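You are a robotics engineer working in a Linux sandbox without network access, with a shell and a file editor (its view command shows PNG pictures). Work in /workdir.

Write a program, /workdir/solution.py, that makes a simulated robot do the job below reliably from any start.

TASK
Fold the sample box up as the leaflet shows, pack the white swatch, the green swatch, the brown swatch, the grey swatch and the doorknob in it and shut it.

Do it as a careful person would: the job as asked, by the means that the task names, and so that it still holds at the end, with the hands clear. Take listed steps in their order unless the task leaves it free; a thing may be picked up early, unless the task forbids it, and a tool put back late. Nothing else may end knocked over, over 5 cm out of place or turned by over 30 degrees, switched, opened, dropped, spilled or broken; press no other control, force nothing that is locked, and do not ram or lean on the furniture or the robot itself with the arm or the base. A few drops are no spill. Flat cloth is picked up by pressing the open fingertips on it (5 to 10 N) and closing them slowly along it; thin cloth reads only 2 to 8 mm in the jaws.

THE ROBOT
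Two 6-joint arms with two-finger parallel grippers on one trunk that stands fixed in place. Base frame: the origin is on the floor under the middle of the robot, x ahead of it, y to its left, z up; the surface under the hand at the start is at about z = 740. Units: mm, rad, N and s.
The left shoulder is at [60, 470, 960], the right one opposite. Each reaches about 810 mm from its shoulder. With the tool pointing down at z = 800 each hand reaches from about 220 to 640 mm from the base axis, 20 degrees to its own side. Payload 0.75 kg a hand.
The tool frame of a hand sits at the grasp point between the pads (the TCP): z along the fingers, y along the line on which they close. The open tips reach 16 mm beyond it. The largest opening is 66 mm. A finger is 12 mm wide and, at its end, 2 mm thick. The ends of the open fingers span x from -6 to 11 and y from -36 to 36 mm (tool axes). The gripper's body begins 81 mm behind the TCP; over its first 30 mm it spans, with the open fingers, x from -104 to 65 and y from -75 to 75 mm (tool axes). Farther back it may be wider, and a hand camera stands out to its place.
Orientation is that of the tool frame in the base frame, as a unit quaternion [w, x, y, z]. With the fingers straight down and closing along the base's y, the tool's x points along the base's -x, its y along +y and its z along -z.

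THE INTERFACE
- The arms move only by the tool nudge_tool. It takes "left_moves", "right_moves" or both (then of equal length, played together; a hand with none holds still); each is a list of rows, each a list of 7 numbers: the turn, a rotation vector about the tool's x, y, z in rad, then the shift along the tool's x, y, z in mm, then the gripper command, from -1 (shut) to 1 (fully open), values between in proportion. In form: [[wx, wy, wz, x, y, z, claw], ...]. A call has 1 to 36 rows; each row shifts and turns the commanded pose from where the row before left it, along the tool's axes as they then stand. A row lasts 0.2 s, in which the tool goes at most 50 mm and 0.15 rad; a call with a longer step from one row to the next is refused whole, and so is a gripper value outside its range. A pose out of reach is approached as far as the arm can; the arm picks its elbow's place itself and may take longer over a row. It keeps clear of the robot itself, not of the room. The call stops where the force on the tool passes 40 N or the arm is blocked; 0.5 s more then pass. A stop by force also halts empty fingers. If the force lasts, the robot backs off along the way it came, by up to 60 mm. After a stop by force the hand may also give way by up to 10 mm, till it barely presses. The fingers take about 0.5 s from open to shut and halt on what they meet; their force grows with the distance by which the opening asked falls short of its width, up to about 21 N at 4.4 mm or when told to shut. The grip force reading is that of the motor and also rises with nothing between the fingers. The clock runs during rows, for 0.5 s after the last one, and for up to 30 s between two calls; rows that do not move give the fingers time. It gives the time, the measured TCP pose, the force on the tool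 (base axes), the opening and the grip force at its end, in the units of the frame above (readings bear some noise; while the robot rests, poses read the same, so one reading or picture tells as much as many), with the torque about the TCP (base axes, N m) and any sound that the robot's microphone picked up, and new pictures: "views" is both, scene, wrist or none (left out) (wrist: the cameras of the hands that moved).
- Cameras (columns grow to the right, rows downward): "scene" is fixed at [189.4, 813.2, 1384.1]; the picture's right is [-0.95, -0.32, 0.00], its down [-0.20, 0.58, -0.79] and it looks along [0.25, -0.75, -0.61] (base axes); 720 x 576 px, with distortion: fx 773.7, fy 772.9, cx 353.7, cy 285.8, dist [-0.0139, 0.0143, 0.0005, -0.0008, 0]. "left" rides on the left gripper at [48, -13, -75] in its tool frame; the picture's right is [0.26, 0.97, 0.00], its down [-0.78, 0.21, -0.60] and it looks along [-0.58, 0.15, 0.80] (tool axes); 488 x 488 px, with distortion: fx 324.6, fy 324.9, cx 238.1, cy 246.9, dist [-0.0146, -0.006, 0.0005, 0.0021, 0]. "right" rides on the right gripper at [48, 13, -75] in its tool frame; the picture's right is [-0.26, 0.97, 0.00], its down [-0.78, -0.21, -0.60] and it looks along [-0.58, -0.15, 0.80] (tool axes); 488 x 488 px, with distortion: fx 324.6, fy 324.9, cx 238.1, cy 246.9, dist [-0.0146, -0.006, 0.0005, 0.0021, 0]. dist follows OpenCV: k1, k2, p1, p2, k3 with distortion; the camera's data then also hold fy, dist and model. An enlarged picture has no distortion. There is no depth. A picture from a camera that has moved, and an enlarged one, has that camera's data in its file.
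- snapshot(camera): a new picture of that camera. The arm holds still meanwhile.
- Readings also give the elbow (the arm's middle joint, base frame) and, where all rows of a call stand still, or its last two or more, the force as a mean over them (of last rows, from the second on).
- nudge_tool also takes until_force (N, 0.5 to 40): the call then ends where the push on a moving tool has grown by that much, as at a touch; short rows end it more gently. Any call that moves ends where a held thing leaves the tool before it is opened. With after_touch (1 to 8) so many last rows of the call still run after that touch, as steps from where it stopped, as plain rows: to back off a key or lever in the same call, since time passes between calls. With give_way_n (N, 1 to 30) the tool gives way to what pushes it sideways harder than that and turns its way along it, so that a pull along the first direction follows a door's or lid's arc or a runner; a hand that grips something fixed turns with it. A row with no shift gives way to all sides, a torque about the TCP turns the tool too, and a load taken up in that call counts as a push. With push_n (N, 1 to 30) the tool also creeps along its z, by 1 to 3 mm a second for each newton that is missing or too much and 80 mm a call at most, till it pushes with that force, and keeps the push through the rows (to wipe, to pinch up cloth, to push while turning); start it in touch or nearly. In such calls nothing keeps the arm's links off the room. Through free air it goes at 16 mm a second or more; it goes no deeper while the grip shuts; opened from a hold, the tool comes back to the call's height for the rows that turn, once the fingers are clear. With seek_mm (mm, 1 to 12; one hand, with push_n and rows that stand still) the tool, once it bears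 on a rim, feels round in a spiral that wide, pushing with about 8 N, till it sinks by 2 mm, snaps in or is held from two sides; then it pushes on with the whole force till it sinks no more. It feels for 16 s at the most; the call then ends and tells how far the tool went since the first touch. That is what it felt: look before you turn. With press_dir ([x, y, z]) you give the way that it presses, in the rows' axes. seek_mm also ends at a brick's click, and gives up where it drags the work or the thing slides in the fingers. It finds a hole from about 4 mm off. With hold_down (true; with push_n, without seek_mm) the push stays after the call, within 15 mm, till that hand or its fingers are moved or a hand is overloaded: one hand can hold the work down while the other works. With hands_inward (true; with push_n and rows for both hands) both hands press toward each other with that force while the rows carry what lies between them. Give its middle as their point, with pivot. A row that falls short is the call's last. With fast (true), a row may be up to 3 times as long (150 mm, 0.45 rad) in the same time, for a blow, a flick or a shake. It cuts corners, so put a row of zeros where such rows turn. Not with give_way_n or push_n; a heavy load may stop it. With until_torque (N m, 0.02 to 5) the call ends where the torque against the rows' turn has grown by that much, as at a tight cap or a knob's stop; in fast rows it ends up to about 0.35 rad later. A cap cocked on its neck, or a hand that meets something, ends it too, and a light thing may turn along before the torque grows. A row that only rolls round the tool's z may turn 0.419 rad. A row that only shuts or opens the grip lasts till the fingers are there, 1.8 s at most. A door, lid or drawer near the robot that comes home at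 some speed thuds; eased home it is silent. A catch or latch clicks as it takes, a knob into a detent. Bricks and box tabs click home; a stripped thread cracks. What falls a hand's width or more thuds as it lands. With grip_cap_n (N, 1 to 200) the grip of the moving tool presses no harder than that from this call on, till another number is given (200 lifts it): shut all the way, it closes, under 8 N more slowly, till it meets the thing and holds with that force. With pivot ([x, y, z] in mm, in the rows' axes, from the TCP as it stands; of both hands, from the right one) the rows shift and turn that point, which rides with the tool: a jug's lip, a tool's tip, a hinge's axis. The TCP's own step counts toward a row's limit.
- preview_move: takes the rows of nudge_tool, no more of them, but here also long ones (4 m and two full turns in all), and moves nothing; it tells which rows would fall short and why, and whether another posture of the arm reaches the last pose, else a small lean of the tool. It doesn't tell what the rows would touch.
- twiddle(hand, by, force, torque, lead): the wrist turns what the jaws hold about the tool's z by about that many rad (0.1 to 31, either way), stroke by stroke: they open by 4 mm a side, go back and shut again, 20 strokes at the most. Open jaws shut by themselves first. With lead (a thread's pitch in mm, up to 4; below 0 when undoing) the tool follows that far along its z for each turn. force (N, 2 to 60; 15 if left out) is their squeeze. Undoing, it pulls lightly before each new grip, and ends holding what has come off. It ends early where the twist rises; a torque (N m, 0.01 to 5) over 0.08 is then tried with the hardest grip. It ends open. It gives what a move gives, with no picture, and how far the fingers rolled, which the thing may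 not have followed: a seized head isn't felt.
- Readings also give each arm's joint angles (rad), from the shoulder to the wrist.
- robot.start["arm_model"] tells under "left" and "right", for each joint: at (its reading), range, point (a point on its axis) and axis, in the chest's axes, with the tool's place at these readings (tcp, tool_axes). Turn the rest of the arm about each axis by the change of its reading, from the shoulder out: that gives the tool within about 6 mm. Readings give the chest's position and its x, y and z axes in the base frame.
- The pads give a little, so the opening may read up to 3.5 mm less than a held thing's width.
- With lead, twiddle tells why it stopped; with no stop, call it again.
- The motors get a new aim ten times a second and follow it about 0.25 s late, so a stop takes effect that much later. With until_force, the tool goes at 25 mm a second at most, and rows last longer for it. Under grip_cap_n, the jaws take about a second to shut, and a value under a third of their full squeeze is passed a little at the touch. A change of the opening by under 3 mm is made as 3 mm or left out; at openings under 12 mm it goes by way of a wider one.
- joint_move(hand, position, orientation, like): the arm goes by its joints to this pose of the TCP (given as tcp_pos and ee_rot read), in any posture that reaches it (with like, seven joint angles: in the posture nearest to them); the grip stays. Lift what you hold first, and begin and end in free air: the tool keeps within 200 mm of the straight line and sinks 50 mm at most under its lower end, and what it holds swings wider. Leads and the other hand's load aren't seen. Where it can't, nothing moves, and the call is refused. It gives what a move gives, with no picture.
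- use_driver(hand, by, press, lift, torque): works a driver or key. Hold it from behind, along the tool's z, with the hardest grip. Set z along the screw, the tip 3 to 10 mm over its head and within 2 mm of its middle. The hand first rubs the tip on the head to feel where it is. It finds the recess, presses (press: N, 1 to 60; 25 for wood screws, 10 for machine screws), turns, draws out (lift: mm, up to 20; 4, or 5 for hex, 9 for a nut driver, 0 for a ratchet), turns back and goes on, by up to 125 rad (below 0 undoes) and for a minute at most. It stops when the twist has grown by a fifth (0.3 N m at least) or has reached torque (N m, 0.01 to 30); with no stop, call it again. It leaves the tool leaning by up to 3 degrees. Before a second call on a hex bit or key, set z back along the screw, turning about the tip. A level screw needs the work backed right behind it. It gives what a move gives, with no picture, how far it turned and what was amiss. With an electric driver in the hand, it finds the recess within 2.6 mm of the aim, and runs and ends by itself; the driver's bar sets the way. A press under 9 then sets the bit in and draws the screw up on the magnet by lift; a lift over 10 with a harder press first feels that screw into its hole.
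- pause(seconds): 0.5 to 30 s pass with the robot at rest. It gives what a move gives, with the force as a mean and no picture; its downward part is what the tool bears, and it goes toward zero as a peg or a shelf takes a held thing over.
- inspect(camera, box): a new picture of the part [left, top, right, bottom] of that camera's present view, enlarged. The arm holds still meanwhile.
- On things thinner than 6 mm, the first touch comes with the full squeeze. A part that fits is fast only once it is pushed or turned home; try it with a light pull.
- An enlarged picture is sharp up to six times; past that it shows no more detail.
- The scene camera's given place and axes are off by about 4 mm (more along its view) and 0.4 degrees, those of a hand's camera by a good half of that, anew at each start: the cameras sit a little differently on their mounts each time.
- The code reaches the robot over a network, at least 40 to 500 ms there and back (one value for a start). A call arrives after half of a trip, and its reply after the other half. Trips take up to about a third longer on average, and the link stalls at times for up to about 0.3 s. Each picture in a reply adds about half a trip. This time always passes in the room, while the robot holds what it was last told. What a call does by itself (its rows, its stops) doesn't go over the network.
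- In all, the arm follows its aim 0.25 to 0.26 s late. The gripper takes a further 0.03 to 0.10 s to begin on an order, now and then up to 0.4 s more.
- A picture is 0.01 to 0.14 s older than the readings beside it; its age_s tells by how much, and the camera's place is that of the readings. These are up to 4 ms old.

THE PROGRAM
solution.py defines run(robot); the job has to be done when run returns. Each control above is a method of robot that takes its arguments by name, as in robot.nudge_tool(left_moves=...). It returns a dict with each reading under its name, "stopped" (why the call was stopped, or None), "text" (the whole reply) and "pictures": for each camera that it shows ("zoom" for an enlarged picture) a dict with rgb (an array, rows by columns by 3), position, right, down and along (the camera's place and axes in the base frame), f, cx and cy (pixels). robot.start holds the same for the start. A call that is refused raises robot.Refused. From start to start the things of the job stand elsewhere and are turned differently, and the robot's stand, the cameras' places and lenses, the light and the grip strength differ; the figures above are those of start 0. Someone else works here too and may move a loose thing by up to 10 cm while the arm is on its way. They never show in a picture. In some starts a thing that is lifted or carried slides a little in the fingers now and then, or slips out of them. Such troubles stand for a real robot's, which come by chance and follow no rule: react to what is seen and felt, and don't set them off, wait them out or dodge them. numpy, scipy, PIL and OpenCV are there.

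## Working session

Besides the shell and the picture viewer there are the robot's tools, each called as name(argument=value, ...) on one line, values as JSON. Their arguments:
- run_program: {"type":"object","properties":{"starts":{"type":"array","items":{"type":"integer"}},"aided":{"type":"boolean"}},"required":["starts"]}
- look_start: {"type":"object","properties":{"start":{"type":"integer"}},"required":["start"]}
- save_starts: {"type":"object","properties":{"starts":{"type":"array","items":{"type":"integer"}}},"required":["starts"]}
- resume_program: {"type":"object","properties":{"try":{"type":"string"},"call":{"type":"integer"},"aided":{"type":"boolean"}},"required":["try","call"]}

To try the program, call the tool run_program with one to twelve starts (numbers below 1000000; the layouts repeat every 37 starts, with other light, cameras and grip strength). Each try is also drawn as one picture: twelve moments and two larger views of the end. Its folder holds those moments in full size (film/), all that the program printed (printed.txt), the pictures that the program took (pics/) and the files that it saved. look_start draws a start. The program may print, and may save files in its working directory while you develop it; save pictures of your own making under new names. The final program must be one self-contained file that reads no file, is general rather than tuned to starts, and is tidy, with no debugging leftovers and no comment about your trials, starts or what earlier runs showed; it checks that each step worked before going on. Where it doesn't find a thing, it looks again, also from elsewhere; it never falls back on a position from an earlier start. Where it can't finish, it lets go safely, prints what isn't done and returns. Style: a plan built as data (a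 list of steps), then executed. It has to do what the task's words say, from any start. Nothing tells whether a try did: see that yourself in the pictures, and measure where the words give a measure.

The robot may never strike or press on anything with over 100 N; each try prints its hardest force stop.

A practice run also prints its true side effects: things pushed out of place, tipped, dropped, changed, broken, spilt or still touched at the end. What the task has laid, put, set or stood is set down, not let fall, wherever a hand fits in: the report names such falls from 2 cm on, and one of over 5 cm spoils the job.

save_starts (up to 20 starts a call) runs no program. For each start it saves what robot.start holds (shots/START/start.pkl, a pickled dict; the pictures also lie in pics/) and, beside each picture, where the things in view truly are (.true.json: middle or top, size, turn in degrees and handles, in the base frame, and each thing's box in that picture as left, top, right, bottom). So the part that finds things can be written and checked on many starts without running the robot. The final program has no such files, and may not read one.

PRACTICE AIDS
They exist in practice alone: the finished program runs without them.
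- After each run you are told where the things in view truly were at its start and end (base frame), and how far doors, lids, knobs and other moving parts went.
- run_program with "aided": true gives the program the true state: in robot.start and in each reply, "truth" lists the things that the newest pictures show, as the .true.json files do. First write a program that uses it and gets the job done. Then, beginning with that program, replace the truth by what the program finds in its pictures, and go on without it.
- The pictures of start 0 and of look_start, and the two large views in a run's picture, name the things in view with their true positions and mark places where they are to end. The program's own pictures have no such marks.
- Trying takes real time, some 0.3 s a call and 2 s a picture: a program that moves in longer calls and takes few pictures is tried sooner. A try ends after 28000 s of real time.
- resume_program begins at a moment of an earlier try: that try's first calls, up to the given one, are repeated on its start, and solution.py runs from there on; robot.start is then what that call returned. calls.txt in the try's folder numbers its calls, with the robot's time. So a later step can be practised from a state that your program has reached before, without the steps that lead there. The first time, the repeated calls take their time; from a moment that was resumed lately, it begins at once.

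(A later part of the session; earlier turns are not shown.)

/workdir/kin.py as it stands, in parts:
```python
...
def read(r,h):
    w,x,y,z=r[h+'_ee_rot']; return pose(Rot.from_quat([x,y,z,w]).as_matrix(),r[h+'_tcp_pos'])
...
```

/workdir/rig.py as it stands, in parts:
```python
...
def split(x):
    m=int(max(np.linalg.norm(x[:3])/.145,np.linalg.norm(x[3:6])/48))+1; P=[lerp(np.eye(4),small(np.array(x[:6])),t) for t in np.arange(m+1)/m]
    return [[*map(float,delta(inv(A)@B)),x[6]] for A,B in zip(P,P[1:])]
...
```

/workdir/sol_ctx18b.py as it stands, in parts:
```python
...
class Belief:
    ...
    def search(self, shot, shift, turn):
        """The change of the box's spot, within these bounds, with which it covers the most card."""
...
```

View /tmp/a.png

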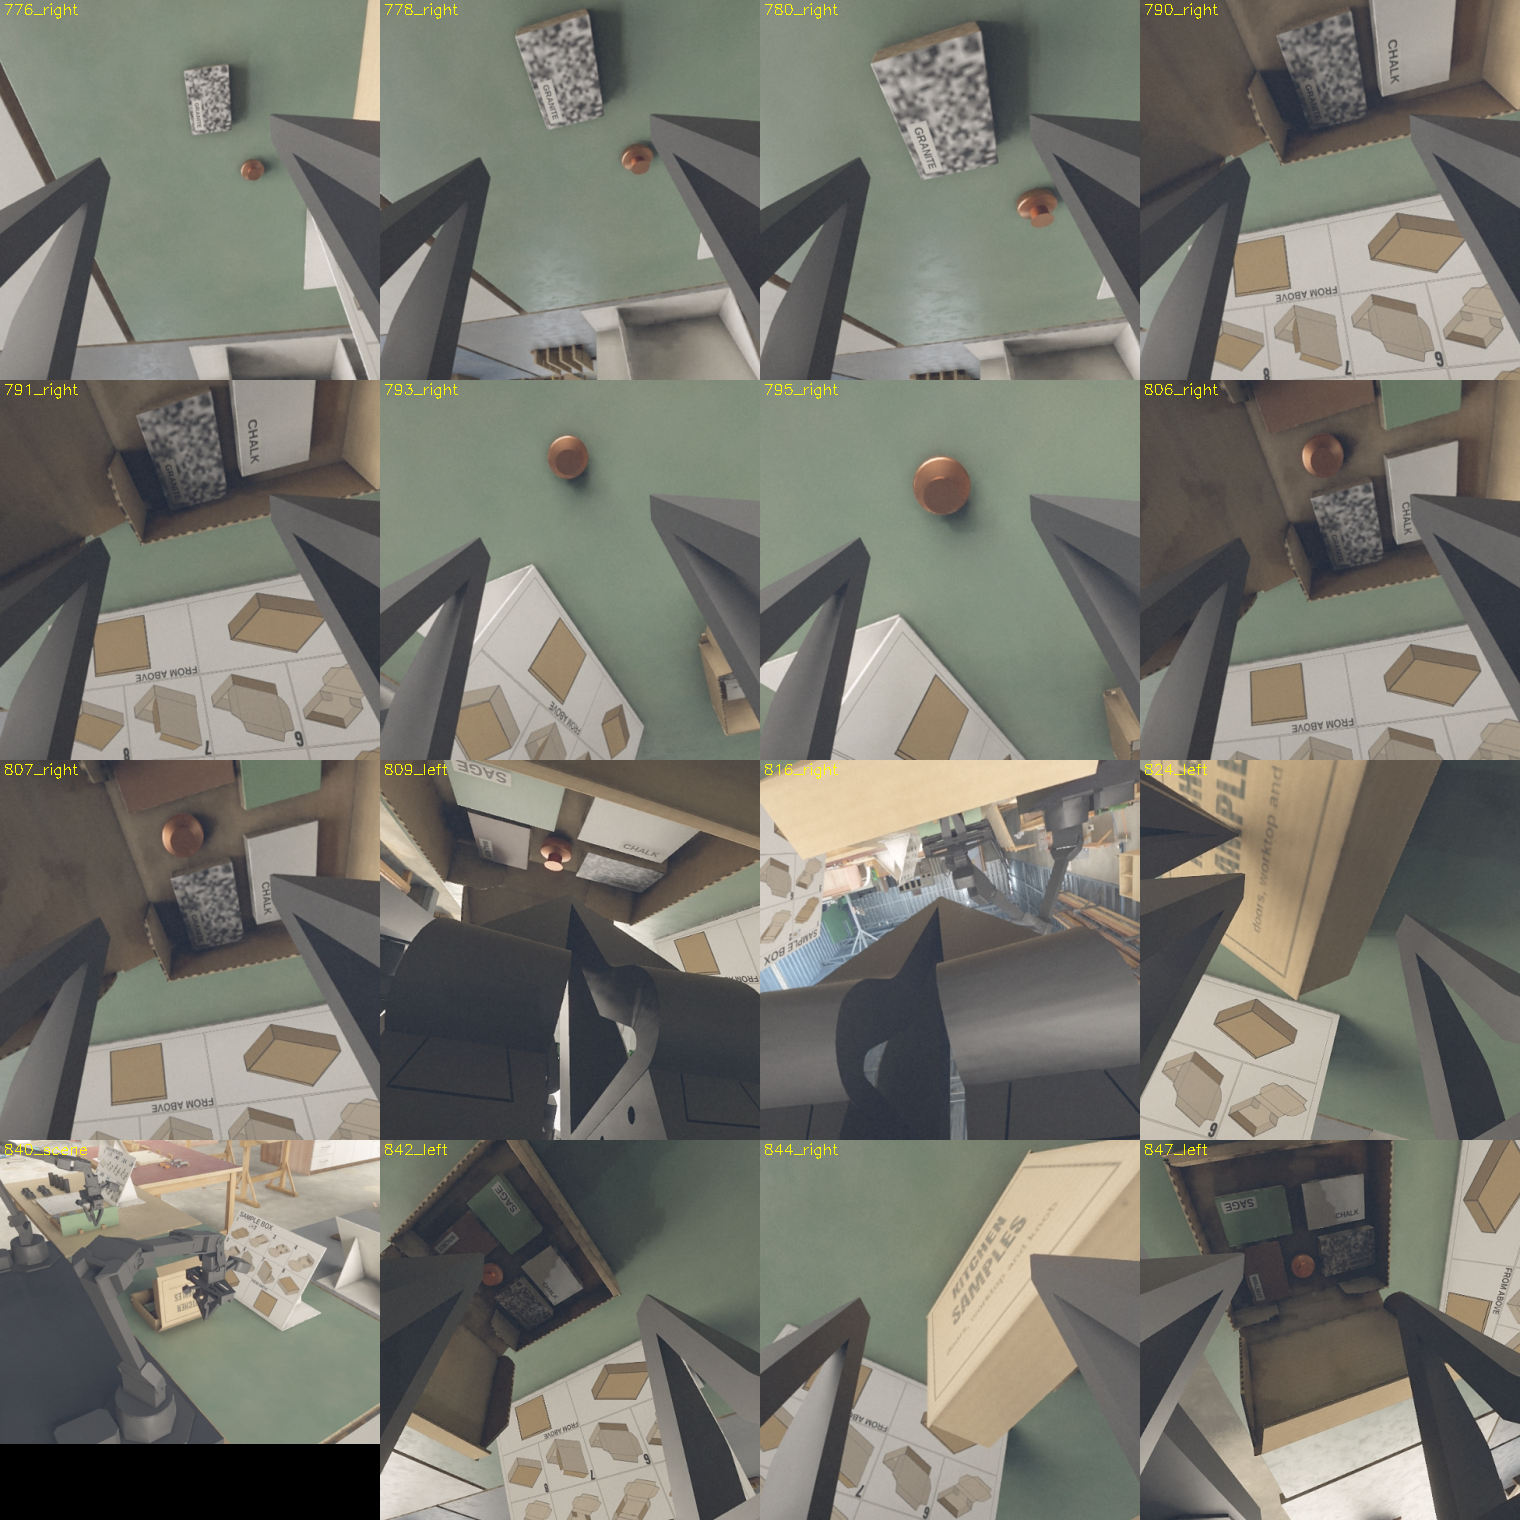

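```bash
cd /workdir && cat dry3.py; cat harness.py; cat dev.sh; ls runs/083_start179 runs/083_start179/rec | head -40; grep -n "pack\|confirm" runs/083_start179/log.txt | cut -c1-200 | head -40
```

```text
"""Monte Carlo of the packing stage: things displaced by up to 10 cm, placed with noise"""
import sys,copy
from dry2 import *
def trial(n,seeds):
    j=Dry(n,False); j.worst={}; j.notes=[]; j.cur=None
    for st in PLAN[1:6]:
        j.cur=st.arguments[0]; j.fake=30 if j.cur==KNOB else 49
        try: st.action(j,*st.arguments)
        except Trouble as e: print(n,'way',e)
    j.belief.mean[Belief.SPOT]=400,-13,0
    for k,a in {**LOCKED,'near back ear':90,'far back ear':90,'back':34,'near wing':95,'far wing':95,'tuck':68}.items(): j.belief.expect(k,a,1)
    for h in HANDS: j.arms[h].q=j.arms[h].target=j.arms[h].joints(HOME[h])
    for seed in seeds:
        rs=np.random.RandomState(seed*100+n); k=copy.deepcopy(j); name=THINGS[rs.randint(5)]
        for _ in range(50):
            a=rs.rand()*6.283; sp=k.true[name].spot+np.r_[np.array([np.cos(a),np.sin(a)])*rs.uniform(40,100),rs.randn()*.4]
            if gap(bulk(name,sp),k.others(name))>5 and 225<sp[0]<720 and abs(sp[1])<640 and cdist(bulk(name,sp)[:,:2],k.box.points()[:,:2]).min()>15 and (sp[0]<590 or abs(sp[1])>260): break
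        else: continue
        k.true[name]=k.things[name]=Thing(name,sp,1,False); out=[]
        for t in THINGS:
            k.cur=t; k.fake=30 if t==KNOB else 49; k.notes=[]; k.worst={}
            try:
                pack(k,t); th=k.things[t]; k.things[t]=k.true[t]=th._replace(spot=th.spot+rs.randn(3)*[2.5,2.5,2*DEG])
                off=norm(place(inverse(k.box.frame),[*th.spot[:2],TABLE])[:2]-SLOTS[t][:2])
                if off>1 or len(k.notes)>1 or k.worst['room']<-9: out.append('%s off%.0f n%d room%.0f'%(t[:5],off,len(k.notes),k.worst['room']))
            except Trouble as e: out.append('FAIL %s %s %s %s'%(t,(k.true[t].spot*[1,1,1/DEG]).round(),e,[f.name for f in traceback.extract_tb(e.__traceback__)][2:])); break
        if out: print(n,seed,name[:5],(sp*[1,1,1/DEG]).round(),out)
for n in sys.argv[2:]: trial(int(n),range(int(sys.argv[1])))
"""dev hooks round sol.py: logging against truth, recording, resume"""
import sol,pickle,copy,time,os,glob,sys,traceback
from sol import *
np.set_printoptions(precision=1,suppress=True,linewidth=200)
TRUE={'right side':'near side','left side':'far side','right front ear':'near front ear','left front ear':'far front ear','right back ear':'near back ear','left back ear':'far back ear','front wall':'front','wall top':'top','inner wall':'inner','back wall':'back','lid':'lid','right lid wing':'near wing','left lid wing':'far wing','lid flap':'tuck'}
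SH={'near side':'nS','far side':'fS','near front ear':'nFE','far front ear':'fFE','near back ear':'nBE','far back ear':'fBE','front':'F','top':'T','inner':'I','back':'B','lid':'L','near wing':'nW','far wing':'fW','tuck':'LF'}
class Spy:
    def __init__(s,robot): s.robot,s.start,s.Refused,s.truth,s.fresh,s.calls,s.clock=robot,robot.start,robot.Refused,{},{},0,robot.start['clock']; s.note(robot.start)
    def note(s,r):
        s.fresh={t['name']:t for t in r.get('truth',[])}; s.truth.update(s.fresh); s.last=r; s.clock=r.get('clock',s.clock)
        if r.get('stopped'): log('   ! stop:',r['stopped'][:110])
        for l in r['text'].split('\n'):
            if l.startswith('heard'): log('   !',l[:90])
    def __getattr__(s,n):
        def call(**k):
            try: r=getattr(s.robot,n)(**k)
            except s.Refused as e: log('   ! refused',e); raise
            s.calls+=1; s.note(r); return r
        return call
    def spot(s):
        b=s.truth.get('sample box'); return None if b is None else np.array([*b['centre'][:2],(b['yaw']%360-180)*DEG])
    def folds(s,fresh=True):
        T=s.fresh if fresh else s.truth; return {n:T['sample box '+k]['now'] for k,n in TRUE.items() if 'sample box '+k in T}
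    def brief(s,fresh=True):
        b=s.spot(); return '' if b is None else 'box(%.0f,%.0f,%.0f,t%s) '%(b[0],b[1],b[2]/DEG,s.truth['sample box']['tilt'])+' '.join('%s=%.0f'%(SH[n],a) for n,a in s.folds(fresh).items() if abs(a)>1.5)
    def thing(s,n):
        t=s.truth.get(n); return '' if t is None else '%s(%.0f,%.0f,%.0f y%s t%s)%s'%(n[:5],*t['centre'],t.get('yaw'),t.get('tilt'),'' if n in s.fresh else '?')
LOG=[]; SPY=[None]; REC=[]
def log(*a):
    LOG.append(' '.join(str(x) for x in a))
    with open('log.txt','a') as f: f.write(LOG[-1]+'\n')
def lean_shot(sh):
    c=copy.copy(sh); c.rgb=cv2.imencode('.png',np.clip(sh.rgb+.5,0,255).astype('u1'))[1]; c.redness=cv2.imencode('.png',np.isnan(sh.redness).astype('u1'))[1]; return c
def fat_shot(c):
    sh=copy.copy(c); rgb,m=(c.rgb,c.redness) if c.rgb.ndim==3 else (cv2.imdecode(c.rgb,1),cv2.imdecode(c.redness,0)>0)
    sh.rgb=rgb.astype('f4'); soft=cv2.GaussianBlur(sh.rgb,(0,0),.8); sh.redness=(soft[...,0]-soft[...,1])/(soft.sum(-1)+20); sh.redness[m]=np.nan; return sh
def relink(B):
    for h,a in B.arms.items(): a.error=B.mean[B.SLOT[h]]
    return B
def record(kind,belief,shot,extra=None):
    os.makedirs('rec',exist_ok=True); spy=SPY[0]
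    pickle.dump(dict(kind=kind,belief=belief,shot=lean_shot(shot),truth=dict(spy.truth),fresh=list(spy.fresh),extra=extra,call=spy.calls),open('rec/%03d.pkl'%len(REC),'wb')); REC.append(kind); return len(REC)-1
def where(depth=2):
    f=sys._getframe(depth); out=[]
    while f and len(out)<2:
        if f.f_code.co_filename.endswith('sol.py'): out.append('%s:%d'%(f.f_code.co_name,f.f_lineno))
        f=f.f_back
    return '<'.join(out)
see0,fit0,move0,wait0,choose0,things0,confirm0,init0,carry_out0,cc0=Belief.see,Belief.fit,Rig.move,Rig.wait,Rig.choose,Sighting.things,Sighting.confirm,Sighting.__init__,sol.carry_out,sol.choose_carry; FITS=[]
def fit(s,*a): FITS.append(fit0(s,*a)); return FITS[-1]
def see(s,shot,guesses=(),search=None):
    spy=SPY[0]
    if spy is None: return see0(s,shot,guesses,search)
    k=record('see',s,shot,(guesses,search)); FITS.clear(); ok=see0(s,shot,guesses,search); f=max(FITS,key=lambda f:f.cover); b=s.box(); t=spy.spot()
    bad=' '.join('%s %.0f/%.0f~%.0f'%(SH[n],b.folds[n],a,s.spread(s.FOLD[n])) for n,a in spy.folds().items() if abs(a-b.folds[n])>2.5)
    if t is None: bad='belief(%s) '%(b.spot*[1,1,1/DEG]).round()+' '.join('%s=%.0f'%(SH[n],a) for n,a in b.folds.items() if abs(a)>2)
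    log('    see#%d %s %s n%d w%d%s'%(k,shot.name[0],{True:'ok',False:'NO',None:'none'}[ok],f.matched,f.wrong,' GUESS' if f.guess.any() else ''),'' if t is None else (b.spot-t)*[1,1,1/DEG],bad); return ok
LASTB=['']; FINE=open('/workdir/fine.txt').read().split()
def status(s,hand):
    spy=SPY[0]; a=s.arms[hand]; F=inverse(s.box.frame); tip=place(F@a.tool(),[TIP_CENTRE,0,TIP]); err=tip-place(F@a.goal(),[TIP_CENTRE,0,TIP]); b=spy.brief(); show=b!=LASTB[0]; LASTB[0]=b
    return '%s c%d tip%s e%s w%.1f f%s %s %s'%(hand[0],spy.calls,tip.round(),err.round(),s.width(hand),np.round(s.reply[hand+'_ft_force']),b if show else '',spy.thing(CUR[0]) if CUR[0] in THINGS else '')
def move(s,hand,*ways,**k):
    if SPY[0] is None: return move0(s,hand,*ways,**k)
    if sys._getframe(1).f_code.co_name in FINE and len(ways)>1:
        for w in ways: move0(s,hand,w,**{**k,'hold':0}); log('     .',status(s,hand),status(s,OTHER[hand]).split(' f[')[0])
        return
    try: move0(s,hand,*ways,**k)
    finally: log('  ',where(),status(s,hand))
def wait(s,t):
    wait0(s,t)
    if SPY[0]: b=SPY[0].brief(); log('   wait',t,'c%d'%SPY[0].calls,'w%.1f %.1f'%(s.width('left'),s.width('right')),b if b!=LASTB[0] else ''); LASTB[0]=b
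def choose(s,*a,**k):
    c=choose0(s,*a,**k)
    if SPY[0] and 'choose_carry' not in where() and 'grasps' not in where(): log('   choice',where(),c.hand[0],tuple(x if isinstance(x,str) else tuple(map(int,x)) if isinstance(x,tuple) else round(float(x)) for x in c.option),'c%.0f'%c.cost)
    return c
def choose_carry(job,name,goals,into):
    r=cc0(job,name,goals,into)
    if SPY[0]: log('   carry',name,r[0],tuple(int(x) for x in r[1]),(np.array(r[2])*[1,1,1/DEG]).round())
    return r
def init(s,belief,shot,in_box=False): init0(s,belief,shot,in_box); s.belief=belief
def told(t):
    tr=SPY[0].truth.get(t.name); d=t.spot[:2] if tr is None else t.spot[:2]-tr['centre'][:2]
    return '%s%s s%.2f d%s%s'%(t.name[:5],'(box)' if t.in_box else '',t.score,d.round(1),'' if tr is None or t.name==KNOB else ' y%.0f'%wrap(t.spot[2]/DEG-tr['yaw'],180))
def things(s,*a):
    r=things0(s,*a)
    if SPY[0]: log('    things#%d %s'%(record('things',s.belief,s.shot,(s.in_box,a)),s.shot.name[0]),'; '.join(map(told,r.values())))
    return r
def confirm(s,name,spot):
    r=confirm0(s,name,spot)
    if SPY[0]: log('    confirm#%d %s'%(record('confirm',s.belief,s.shot,(s.in_box,name,spot)),s.shot.name[0]),told(r) if r else 'NOT '+name+' %s'%spot[:2].round()+SPY[0].thing(name))
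    return r
CUR=['']; STOP=[99]; BASE=[0]; LIMIT=[99]; TROUBLES=[]
def carry_out(job,step):
    spy=SPY[0]; i=[x.title for x in PLAN].index(step.title); CUR[0]=step.arguments[0] if step.arguments else ''
    os.makedirs('state',exist_ok=True); r,rep=job.robot,job.reply; job.robot=None; job.reply={k:v for k,v in rep.items() if k!='pictures'}
    pickle.dump(dict(job=job,i=i,calls=spy.calls,truth=spy.truth),open('state/%02d_%.1f_%.1f.pkl'%(i,spy.clock,rep['left_tcp_pos'][0]),'wb')); job.robot,job.reply=r,rep
    if i>=STOP[0]: raise SystemExit
    log('== %d %s t%.0f c%d'%(i,step.title,spy.clock,spy.calls),spy.brief(False))
    return carry_out0(job,step)
def say(*a):
    e=sys.exc_info()[1]; msg=' '.join(map(str,a)); log('!!!',msg,'<'.join('%s:%d'%(f.name,f.lineno) for f in traceback.extract_tb(e.__traceback__)[::-1] if f.filename.endswith('sol.py')) if e else '', 'c%d'%SPY[0].calls); print(msg[:150])
    TROUBLES.append(msg)
    if len(TROUBLES)>LIMIT[0]: raise SystemExit
Belief.see,Belief.fit,Rig.move,Rig.wait,Rig.choose,Sighting.things,Sighting.confirm,Sighting.__init__,sol.carry_out,sol.choose_carry,sol.print=see,fit,move,wait,choose,things,confirm,init,carry_out,choose_carry,say
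def go(robot,stop=99,limit=99):
    """the whole plan, or from the step whose saved state matches robot.start"""
    spy=SPY[0]=Spy(robot); STOP[0]=stop; LIMIT[0]=limit; t0=time.time(); open('sol_used.py','w').write(open('/workdir/sol.py').read())
    try:
        if spy.clock<1: sol.run(spy)
        else:
            def miss(f): _,t,x=map(float,os.path.basename(f)[:-4].split('_')); return abs(t-spy.clock)/10+abs(x-robot.start['left_tcp_pos'][0])
            f=min(sorted(glob.glob('/workdir/runs/*/state/*.pkl')),key=miss); log('resuming',f,miss(f)); d=pickle.load(open(f,'rb'))
            job=d['job']; relink(job.belief); job.robot=spy; spy.calls=d['calls']; spy.truth={**d['truth'],**spy.truth}
            Job.__init__=lambda s,r:s.__dict__.update(job.__dict__); sol.PLAN=PLAN[d['i']:]; sol.run(spy)
    except SystemExit: pass
    except Exception: log(traceback.format_exc()); print(traceback.format_exc()[-200:])
    log('== end t%.0f c%d real %.0f'%(spy.clock,spy.calls,time.time()-t0),spy.brief(False),*[spy.thing(n) for n in THINGS])
# usage: dev.sh stop limit
python3 build.py && cat > solution.py <<F
import sys; sys.path.insert(0,'/workdir')
from harness import go
def run(robot): go(robot,${1:-99},${2:-99})
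F
runs/083_start179:
calls.txt
film
film.png
log.txt
pics
printed.txt
rec
sol_used.py
solution.py
state

runs/083_start179/rec:
000.pkl
001.pkl
002.pkl
003.pkl
004.pkl
005.pkl
006.pkl
007.pkl
008.pkl
009.pkl
010.pkl
011.pkl
012.pkl
013.pkl
014.pkl
015.pkl
016.pkl
017.pkl
018.pkl
019.pkl
020.pkl
021.pkl
022.pkl
023.pkl
024.pkl
025.pkl
026.pkl
55:    confirm#23 l green s0.19 d[-3.7 -1.6] y0
57:    confirm#24 l green s0.18 d[-3.5 -1.3] y0
67:    confirm#25 l green s0.15 d[-3.1 -2.1] y0
73:    confirm#26 r doork s0.24 d[-1.7 -0.6]
75:    confirm#27 r doork s0.25 d[-2.2 -0. ]
85:    confirm#28 r doork s0.24 d[-1.3  0.1]
627:== 20 pack the white swatch t1212 c558 box(404,-10,0,t0) nS=89 fS=89 nFE=90 fFE=90 nBE=91 fBE=91 F=89 T=90 I=90 nW=96 fW=94 LF=69
630:    confirm#100 l white s0.25 d[-1.8 -2.2] y0
631:   carry:2174<pack:2284 l c561 tip[ 67. 493.  59.] e[ 0. -2.  0.] w65.9 f[-8.  0.  2.]  white(476,490,749 y22.0 t0)
632:    confirm#101 l white s0.24 d[-1.5 -2.2] y0
633:   carry:2178<pack:2284 l c563 tip[ 76. 497.   4.] e[ 1. -1. -0.] w65.9 f[-7.  0.  4.]  white(476,490,749 y22.0 t0)
634:   carry:2179<pack:2284 l c564 tip[ 77. 498.   4.] e[ 1. -0. -0.] w48.8 f[ 8. -1.  1.]  white(477,489,749 y22.0 t0)
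635:   carry:2186<pack:2284 l c565 tip[ 75. 498.  38.] e[-1.  0. -1.] w48.8 f[ 0. -1. -6.]  white(475,490,784 y22.0 t0)
637:   carry:2190<pack:2284 l c567 tip[47. 32. 14.] e[ 0.  2. -3.] w48.8 f[0. 1. 3.]  white(451,22,759 y0.0 t1)
638:   carry:2191<pack:2284 l c568 tip[48. 30.  7.] e[1. 0. 2.] w48.8 f[-2.  3.  5.]  white(451,21,752 y0.0 t0)
639:   carry:2196<pack:2284 l c569 tip[48. 30.  7.] e[1. 0. 1.] w58.1 f[ 8. -9.  8.]  white(451,21,752 y0.0 t0)
640:   carry:2197<pack:2284 l c570 tip[46. 31. 79.] e[-1.  1.  2.] w57.7 f[-0. -1. -6.]  white(451,21,752 y0.0 t0)
642:    confirm#102 l white(box) s0.25 d[-2.5 -2. ] y-1
644:== 21 pack the green swatch t1239 c573 box(404,-10,0,t0) nS=89 fS=89 nFE=90 fFE=90 nBE=91 fBE=91 F=89 T=90 I=90 B=35 nW=96 fW=94 LF=69
647:    confirm#104 l green s0.16 d[-2.5 -2.6] y-0
648:   carry:2174<pack:2284 l c576 tip[ -9. 410.  58.] e[ 0. -0. -0.] w65.9 f[0. 0. 3.] box(404,-10,0,t0) nS=89 nBE=91 fBE=91 F=89 B=35 nW=96 fW=94 LF=69 green(394,401,749 y0.0 t0)
649:    confirm#105 l green s0.16 d[-1.8 -2.3] y0
650:   carry:2178<pack:2284 l c578 tip[ -8. 411.   4.] e[1. 1. 1.] w65.9 f[ 1. -1.  4.]  green(394,401,749 y0.0 t0)
651:   carry:2179<pack:2284 l c579 tip[ -8. 411.   4.] e[1. 1. 1.] w48.8 f[-4.  1.  7.]  green(394,401,749 y0.0 t0)
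652:   carry:2186<pack:2284 l c580 tip[ -8. 409.  39.] e[ 1. -0.  0.] w48.8 f[-1.  1. -6.]  green(395,400,783 y0.0 t0)
654:   carry:2190<pack:2284 l c582 tip[-44.  32.  16.] e[ 1.  2. -1.] w48.8 f[-0. -2.  4.]  green(359,21,761 y0.0 t0)
655:   carry:2191<pack:2284 l c583 tip[-44.  31.   7.] e[2. 1. 2.] w48.8 f[-0. -0.  7.]  green(360,21,752 y0.0 t0)
656:   carry:2196<pack:2284 l c584 tip[-44.  31.   5.] e[ 1.  1. -0.] w57.7 f[-3.  5.  4.]  green(360,21,752 y0.0 t0)
657:   carry:2197<pack:2284 l c585 tip[-45.  30.  78.] e[0. 0. 1.] w57.7 f[ 1. -1. -5.]  green(360,21,752 y0.0 t0)
659:    confirm#106 l green(box) s0.20 d[-3.3 -1.5] y-1
661:== 22 pack the brown swatch t1265 c588 box(404,-10,0,t0) nS=89 fS=89 nFE=90 fFE=90 nBE=91 fBE=91 F=89 T=90 I=90 B=35 nW=96 fW=94 LF=69
664:    confirm#108 l brown s0.15 d[ 0.8 -4.7] y0
665:   carry:2174<pack:2284 l c591 tip[221. 390.  56.] e[-1.  0. -1.] w65.9 f[-12.   2.   2.]  brown(636,372,749 y-41.0 t0)
666:    confirm#109 l brown s0.15 d[ 0.9 -4.1] y0
667:   carry:2178<pack:2284 l c593 tip[235. 378.   7.] e[-1.  0.  2.] w65.9 f[-15.   2.   6.]  brown(636,372,749 y-41.0 t0)
668:   carry:2179<pack:2284 l c594 tip[238. 377.   8.] e[ 2. -1.  3.] w48.8 f[-5.  1.  6.]  brown(638,371,750 y-42.0 t1)
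669:   carry:2186<pack:2284 l c595 tip[235. 377.  40.] e[-1. -1.  0.] w48.8 f[ 0. -1. -5.]  brown(636,372,782 y-42.0 t0)
672:   carry:2190<pack:2284 l c598 tip[-51. -42.  22.] e[ 1.  1. -1.] w48.8 f[ 1. -0.  3.] box(404,-10,0,t0) nS=89 fS=89 nFE=90 nBE=91 fBE=91 F=89 T=90 I=90 B=35 brown(354,-51,768 y-90.0 t0)
673:   carry:2191<pack:2284 l c599 tip[-52. -44.  10.] e[ 0. -0. -1.] w48.8 f[-1. -0.  2.]  brown(353,-52,756 y-91.0 t1)
674:   carry:2196<pack:2284 l c600 tip[-53. -41.   8.] e[-1.  3. -3.] w57.7 f[-7. 10.  3.]  brown(352,-50,752 y-90.0 t0)
```

```bash
cd /workdir && cat src/d_things.py; grep -n "def \|^class " src/e_rig.py
```

```text
# ---------------------------------------------------------------------------- seeing the things

KNOB = 'doorknob'
THINGS = ('white swatch', 'green swatch', 'brown swatch', 'grey swatch', KNOB)
SWATCH_SIZE, KNOB_RADIUS, KNOB_WAIST = np.array([75.0, 50, 18]), 16.0, 7.0
LABEL = np.array([(x, y, 18.0) for x in (14, 19, 24, 29) for y in (-19, -14)])
GRAIN_SAMPLES = grid((-28, -16), (28, 16), 4) + [0, 0, 18]
CLEARNESS = dict(zip(THINGS, (0.12, 0.08, 0.11, 0.11, 0.13)))
Thing = namedtuple('Thing', 'name spot score in_box')


def ring(radius, count):
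    turns = np.arange(count) * 2 * np.pi / count
    return np.c_[np.cos(turns), np.sin(turns), np.zeros(count)] * radius


def swatch_rim(margin=0):
    """Points along the four sides of a swatch's top, as (side, point, xyz)."""
    corners = np.array([(1, 1, 2), (-1, 1, 2), (-1, -1, 2), (1, -1, 2)]) * (SWATCH_SIZE / 2 + [margin, margin, 0])
    parts = np.linspace(0.12, 0.88, 8)[:, None]
    return np.array([a + (b - a) * parts for a, b in zip(corners, np.roll(corners, -1, 0))])


def knob_rim(margin=0):
    return ring(KNOB_RADIUS + margin, 24).reshape(6, 4, 3) + [0, 0, KNOB_WAIST]


def rim_of(name):
    return knob_rim if name == KNOB else swatch_rim


def footprint(name, spot, margin=0):
    return place(on_table(spot), rim_of(name)(margin).reshape(-1, 3))[:, :2]


class Sighting:
    """What one picture shows of the things that lie on the table, or on the box's floor."""

    def __init__(self, belief, shot, in_box=False):
        camera, self.box = belief.camera(shot), belief.box()
        self.shot, self.in_box, self.to_camera = shot, in_box, inverse(raised(camera, -CARD * in_box))
        scale = shot.focal[0] / (camera[2, 3] - TABLE)
        self.rough, self.fine = max(2.2, 2.4 * scale), max(0.9, 0.6 * scale)
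        self.slopes = {blur: shot.slopes(blur) for blur in (self.rough, self.fine)}
        self.cardness, card = belief.cardness(shot), outline_of(self.box, shot, camera)[0]
        self.oddness = np.abs(self.cardness - 1.1) if in_box else self.cardness + 1
        self.oddness[card != in_box] = np.nan

    def seen(self, spots, points):
        """The points of a shape, laid at each of some spots (x, y, yaw), in the camera's frame."""
        spots = np.atleast_2d(spots)
        turned = (points[..., 0] + 1j * points[..., 1]).ravel() * np.exp(1j * spots[:, 2:])
        heights = np.broadcast_to(points[..., 2].ravel() + TABLE, turned.shape)
        return place(self.to_camera, np.dstack([turned.real + spots[:, :1], turned.imag + spots[:, 1:2], heights]))

    def under(self, image, spots, points):
        return sample(image, self.shot.pixels(self.seen(spots, points)))

    def sharpness(self, spots, shape, blur):
        """How clearly all sides of a shape stand out at each spot."""
        points = self.seen(spots, shape)
        ahead = self.seen(spots, shape + np.gradient(shape, axis=1) / 10)
        sides = contrast(self.shot, self.slopes[blur], points, ahead - points).reshape(-1, *shape.shape)
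        return np.exp(np.log(np.minimum(norm(sides.mean(2)) * blur, 0.25) + 1e-3).mean(1))

    def settle(self, rim, spot, reach=5):
        """The spot, near a given one, at which a rim stands out best, and how clearly it does."""
        spans = [reach, reach, 7 * DEG * (rim is swatch_rim)]
        return climb(lambda trial: self.sharpness(trial, rim(), self.fine), spot, spans, count=4 + 3 * (reach // 5))

    def on_label(self, image, spot):
        """The higher of an image's means at the two corners where a swatch may have its label."""
        return np.max([self.under(image, spot, LABEL * [side, side, 1]).mean() for side in (-1, 1)])

    def name_at(self, rim, spot):
        """Tells the things apart by hue and grain, and by their labels from a ground of the same hue."""
        top = np.vstack([rim(margin) for margin in ((-5, -12, -19) if rim is swatch_rim else (-3, -6, -10))])
        hues = self.under(self.cardness, spot, top)
        if np.isnan(hues).mean() > 0.3:
            return None
        hue = np.nanmedian(hues)
        if rim is knob_rim:
            return KNOB if hue > 1.5 else None
        if hue < -0.6:
            return None if self.on_label(self.cardness, spot) < hue + 0.5 else 'green swatch'
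        light = np.log(self.shot.rgb.sum(2) + 8)
        shades = self.under(light, spot, GRAIN_SAMPLES)
        if self.in_box and hue > 0.3:
            return 'brown swatch' if self.on_label(light, spot) > np.nanmedian(shades) + 0.35 else None
        grain = np.nanmedian(np.abs(np.diff(shades, 2)))
        return 'brown swatch' if hue > 0.65 else 'grey swatch' if grain > 0.055 else 'white swatch'

    def thing(self, seeds, rim):
        """The thing with this rim that lies in full view near some seeds, or None."""
        turns = np.arange(0, np.pi, 10 * DEG) if rim is swatch_rim else [0]
        spots = np.array([(x, y, turn) for x, y in seeds[:, :2] for turn in turns])
        rough = spots[np.argsort(self.sharpness(spots, rim(), self.rough))[-5:]]
        spot, score = max((self.settle(rim, start) for start in rough), key=lambda found: found[1])
        name, around = self.name_at(rim, spot), self.under(self.oddness, spot, rim(20))
        alone = self.in_box or (around < 0.7).sum() > max(0.7 * np.isfinite(around).sum(), 10)
        whole = np.isfinite(self.under(self.cardness, spot, rim(1))).mean() > 0.93
        on_its_hue = self.in_box and name == 'brown swatch'
        found = name and alone and whole and score > CLEARNESS[name] * (0.65 if on_its_hue else 1)
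        return Thing(name, spot, score, self.in_box) if found else None

    def confirm(self, name, spot):
        """The thing, if it lies about where it is expected; in the box's shade its outline has to do."""
        spot, score = self.settle(rim_of(name), spot, 10)
        if self.in_box:
            found = score > 0.45 * CLEARNESS[name]
        else:
            found = score > 0.7 * CLEARNESS[name] and self.name_at(rim_of(name), spot) == name
        return Thing(name, spot, score, self.in_box) if found else None

    def things(self, low=(195, -690), high=(760, 690)):
        """The clearest thing of each name that lies in full view within these bounds."""
        spots, found = grid(low, high, 5), {}
        odd = (self.under(self.oddness, spots, ring(4, 4) + [0, 0, 15]) > 0.55).sum(1) >= 3
        marks = spots[odd]
        if len(marks) and not self.in_box:
            around = self.under(self.oddness, marks, ring(62, 24))
            marks = marks[((around < 0.55).sum(1) >= 8) & ((around > 0.55).sum(1) <= 11)]
        while len(marks):
            cluster = norm(marks - marks[np.argmax((cdist(marks, marks) < 25).sum(1))]) < 35
            seeds = spots[cdist(spots, marks[cluster][::2]).min(1) < 22]
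            thing = self.thing(seeds, swatch_rim) or self.thing(seeds, knob_rim)
            if thing:
                local = np.abs(place(inverse(on_table(thing.spot)), marks)[:, :2])
                cluster |= (local < np.abs(rim_of(thing.name)(16)).max((0, 1))[:2]).all(1)
                found[thing.name] = max(thing, found.get(thing.name, thing), key=lambda t: t.score)
            marks = marks[~cluster]
        return found
21:def hand_balls(tool, width, camera_side=0):
28:def body(arm, tool, q, width):
37:def gap(balls, others):
43:def room(balls, easel=EASEL_FOOT):
51:def standing_card(box, skip=()):
57:def as_way(item):
64:class Rig:
67:    def __init__(self, robot):
75:    def box(self):
78:    def take(self, reply):
84:    def width(self, hand):
87:    def load(self, hand):
90:    def body(self, hand):
94:    def wait(self, seconds):
97:    def send(self, hand, rows, **options):
100:    def move(self, hand, *ways, step=30, hold=1, free=False, grip=200):
131:    def press(self, hand, force):
136:    def land(self, hand, tool, force):
143:    def leave(self, hand, height):
150:    def rate(self, hand, path, width, clear_of, card, easel):
172:    def choose(self, hands, options, path, width=OPEN, clear_of=(), card=(), easel=EASEL_FOOT):
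188:    def route(self, hand, goal, rise, farthest):
207:    def routes(self, hand, goal):
213:    def swept(self, hand, frames, width):
221:    def steer(self, hand, routes, width=None):
225:        def gaps(frames):
235:    def travel(self, hand, goal, width=None):
250:    def parked(self, hand):
253:    def park(self, hand):
257:    def make_room(self, hand, balls):
263:    def shot(self, name, reply=None):
288:    def view(self, hand, target, distance, roll=None, tilt=10):
293:        def path(lean, turn, length):
305:    def foresee(self, folds, spread=5, otherwise=()):
311:    def look(self, hand):
316:    def survey(self):
328:    def find_box(self):
344:    def check(self, hand):
346:        def fits(shot):
360:    def approach(self, hand, hover, width):
371:    def let_go(self):
```

```bash
cd /workdir && cat > pk.py <<'E'
import glob,re,numpy as np
np.set_printoptions(precision=1,suppress=True,linewidth=200)
SL={'white':(46,30),'green':(-46,30),'brown':(-52,-41),'grey':(52,-41),'doork':(0,-45)}
rows={k:[] for k in SL}
for f in sorted(glob.glob('runs/0[78][1368]_*/log.txt')):
    L=open(f).read().split('\n'); e=[l for l in L if l.startswith('== end')]
    s=[l for l in L if l.startswith('== 25')]
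    if not e or not s: continue
    m=re.search(r'box\((-?\d+),(-?\d+),(-?\d+)',e[-1]); bx,by,ba=map(float,m.groups()); a=np.radians(ba); out=[]
    for n in SL:
        m=re.search(n+r' ?\((-?\d+),(-?\d+),(-?\d+) y(\S+) t(\S+?)\)(\??)',e[-1])
        if not m: continue
        dx,dy=float(m[1])-bx,float(m[2])-by; u,v=dx*np.cos(a)+dy*np.sin(a),-dx*np.sin(a)+dy*np.cos(a)
        d=np.array([u,v])-SL[n]; rows[n].append(d)
        if np.abs(d).max()>7: out.append('%s (%.0f,%.0f) y%s%s'%(n,u,v,m[4],m[6]))
    if out: print(f[5:17],out)
for n,r in rows.items(): r=np.array(r); g=r[np.abs(r).max(1)<9]; print(n,len(r),g.mean(0),g.std(0))
E
python3 pk.py; cat src/e_rig.py | sed -n 1,150p
```

```text
078_start124 ['brown (-48,-50) y-91.0?']
078_start137 ['brown (-54,-49) y-92.0?']
081_start158 ['brown (-52,-49) y-91.0?']
083_start179 ['grey (53,-32) y90.0?']
white 43 [ 1.6 -1.2] [1.7 1.5]
green 43 [ 1.7 -0.8] [1.9 1.5]
brown 43 [ 1.5 -2.2] [1.6 2.3]
grey 43 [ 1.  -0.2] [1.4 2.5]
doork 43 [ 0.6 -0.5] [1.9 1.1]


# ---------------------------------------------------------------------------- moving about

FINGER_BALLS = np.array([(0, 2, 11, 5), (0, 6, -3, 8), (-1, 11, -20, 13), (-3, 15, -42, 19), (-4, 14, -62, 20)])
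HAND_BALLS = np.array([(0, -55, -87, 22), (0, -20, -87, 22), (0, 20, -87, 22), (0, 55, -87, 22),
                       (0, 0, -120, 36), (0, 0, -160, 36), (0, 0, -200, 42), (30, 0, -100, 15),
                       (-60, 0, -115, 28), (-95, 0, -117, 28)])
LOAD = np.array([(0, 0, 8), (0, 25, 8), (0, -25, 8), (30, 0, 8), (-30, 0, 8)])
TABLE_TOP = np.array([(x, y, TABLE) for x, y in ((150, -800), (900, -800), (900, 800), (150, 800))])
PLATFORM_EDGE, PLATFORM_TOP, EASEL_FOOT, EASEL_HALF_WIDTH = 180, 833, 615, 345
PLATFORM = np.array([(x, y, PLATFORM_TOP) for x, y in ((-200, -620), (184, -620), (184, 620), (-200, 620))])
SIGHT_LEAN = 17.5 * DEG
BOX_VIEWS = [('left', (0, 60), 0), ('right', (0, -120), 0), ('left', (0, 0), 60), ('right', (0, -60), -60),
             ('left', (-60, 120), -60), ('right', (-60, -200), 60)]
DETOURS = [(0, np.inf), (30, np.inf), (70, np.inf), (30, 480), (70, 480), (130, np.inf), (130, 480), (130, 420),
           (170, 420), (170, 370)]
HOME = {hand: pose(aim(DOWN, [-1, 0, 0]), [290, 0.8 * SHOULDER[hand][1], 980]) for hand in HANDS}


def hand_balls(tool, width, camera_side=0):
    """Rows of (x, y, z, radius): balls that fill a hand."""
    finger = FINGER_BALLS + [0, width / 2, 0, 0]
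    balls = np.vstack([finger, finger * [1, -1, 1, 1], HAND_BALLS, [54, camera_side, -85, 16]])
    return np.c_[place(tool, balls[:, :3]), balls[:, 3]]


def body(arm, tool, q, width):
    """Balls that fill a hand and its arm."""
    shoulder, elbow, wrist = chain(arm.hand, q)[1][1:4]
    parts = np.array([0.2, 0.4, 0.6, 0.8, 1])[:, None]
    return np.vstack([hand_balls(tool, width, arm.mount[1, 3]),
                      np.c_[wrist + (elbow - wrist) * parts, [48, 48, 35, 35, 45]],
                      np.c_[elbow + (shoulder - elbow) * parts, [45] * 5]])


def gap(balls, others):
    if not len(others):
        return np.inf
    return (cdist(balls[:, :3], others[:, :3]) - balls[:, 3:] - others[:, 3]).min()


def room(balls, easel=EASEL_FOOT):
    """The least gap between some balls and the robot's platform, the table and the leaflet's easel."""
    x, y, z, radius = balls.T
    platform = np.hypot(np.maximum(x - PLATFORM_EDGE, 0), np.maximum(z - PLATFORM_TOP, 0)) - radius
    leaflet = np.maximum(easel + 0.3 * (z - TABLE) - x, np.abs(y) - EASEL_HALF_WIDTH) - radius
    return min(platform.min(), leaflet.min(), (z - TABLE - radius + 8)[radius > 20].min())


def standing_card(box, skip=()):
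    points = box.points(skip)
    points = points[points[:, 2] > TABLE + 10]
    return np.c_[points, np.full(len(points), CARD / 2)]


def as_way(item):
    return item if isinstance(item, Way) else Way(item)


Choice = namedtuple('Choice', 'cost hand option balls')


class Rig:
    """Moves the arms about the room and keeps the belief up to date."""

    def __init__(self, robot):
        self.robot, self.reply = robot, robot.start
        self.belief = Belief(robot.start)
        self.arms = self.belief.arms
        self.engaged, self.carrier, self.carried_from = set(), None, None
        self.guesses, self.clicks, self.overreached = [], 0, 0

    @property
    def box(self):
        return self.belief.box()

    def take(self, reply):
        self.reply = reply
        self.clicks += sum(line.count('click') for line in reply['text'].splitlines() if line.startswith('heard'))
        for hand, arm in self.arms.items():
            arm.q = read_joints(reply, hand)

    def width(self, hand):
        return self.reply[f'{hand}_width']

    def load(self, hand):
        return self.reply[f'{hand}_ft_force'][2]

    def body(self, hand):
        arm = self.arms[hand]
        return body(arm, arm.tool(), arm.q, self.width(hand))

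    def wait(self, seconds):
        self.take(self.robot.pause(seconds=seconds))

    def send(self, hand, rows, **options):
        self.take(self.robot.nudge_tool(**{f'{hand}_moves': rows}, **options))

    def move(self, hand, *ways, step=30, hold=1, free=False, grip=200):
        """Takes a hand through waypoints. `free` says that it touches nothing at the end."""
        arm, idle = self.arms[hand], self.arms[OTHER[hand]]
        plan = arm.schedule([as_way(way) for way in ways], step)
        plan, done, before = plan + plan[-1:] * hold, 0, arm.q
        arm.set_off()
        while done < len(plan):
            rows, owners, idle_at = [], [], idle.q
            while done < len(plan) and len(rows) <= 31:
                rows += arm.rows_to(*plan[done])
                owners += [done] * (len(rows) - len(owners))
                done += 1
            self.send(hand, rows, grip_cap_n=grip)
            reason = self.reply['stopped']
            if reason:
                row = re.search(r'row (\d+)', reason)
                done = owners[min(int(row.group(1)), len(owners)) - 1] if row else owners[-1]
                sag, friction = droop(hand, arm.q)
                play = np.abs(arm.play + friction)
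                arm.stopped(np.clip(plan[max(done - 1, 0)][0], arm.q + sag - play, arm.q + sag + play), self.load(hand))
                arm.target, arm.force = arm.q, np.zeros(3)
                idle.stopped(idle_at + droop(idle.hand, idle_at)[0], self.load(idle.hand))
                self.send(idle.hand, idle.rows_to(idle.target, idle.width, idle.force))
                if 'left the tool' not in reason:
                    raise Trouble(f'the {hand} hand met something hard')
                if self.carrier == hand:
                    raise Trouble(f'something slipped out of the {hand} hand')
        if norm(arm.goal()[:3, 3] - arm.tool()[:3, 3]) > 20:
            raise Trouble(f'the {hand} hand did not get where it was sent')
        arm.learn(before, free)

    def press(self, hand, force):
        """Leans on what the hand touches, from where it is."""
        self.arms[hand].target = self.arms[hand].q
        self.move(hand, Way(force=DOWN * force, rows=3))

    def land(self, hand, tool, force):
        self.move(hand, raised(tool, 14), free=True)
        self.move(hand, raised(tool, -1), step=4)
        self.press(hand, min(force, 10))
        if force > 10:
            self.press(hand, force)

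    def leave(self, hand, height):
        """Takes the load off the hand where it is, and lifts it."""
        arm = self.arms[hand]
        arm.target, tool = arm.q, arm.tool()
        self.engaged.discard(hand)
        self.move(hand, Way(tool, rows=2), Way(raised(tool, 8), step=5), raised(tool, height))

    def rate(self, hand, path, width, clear_of, card, easel):
```

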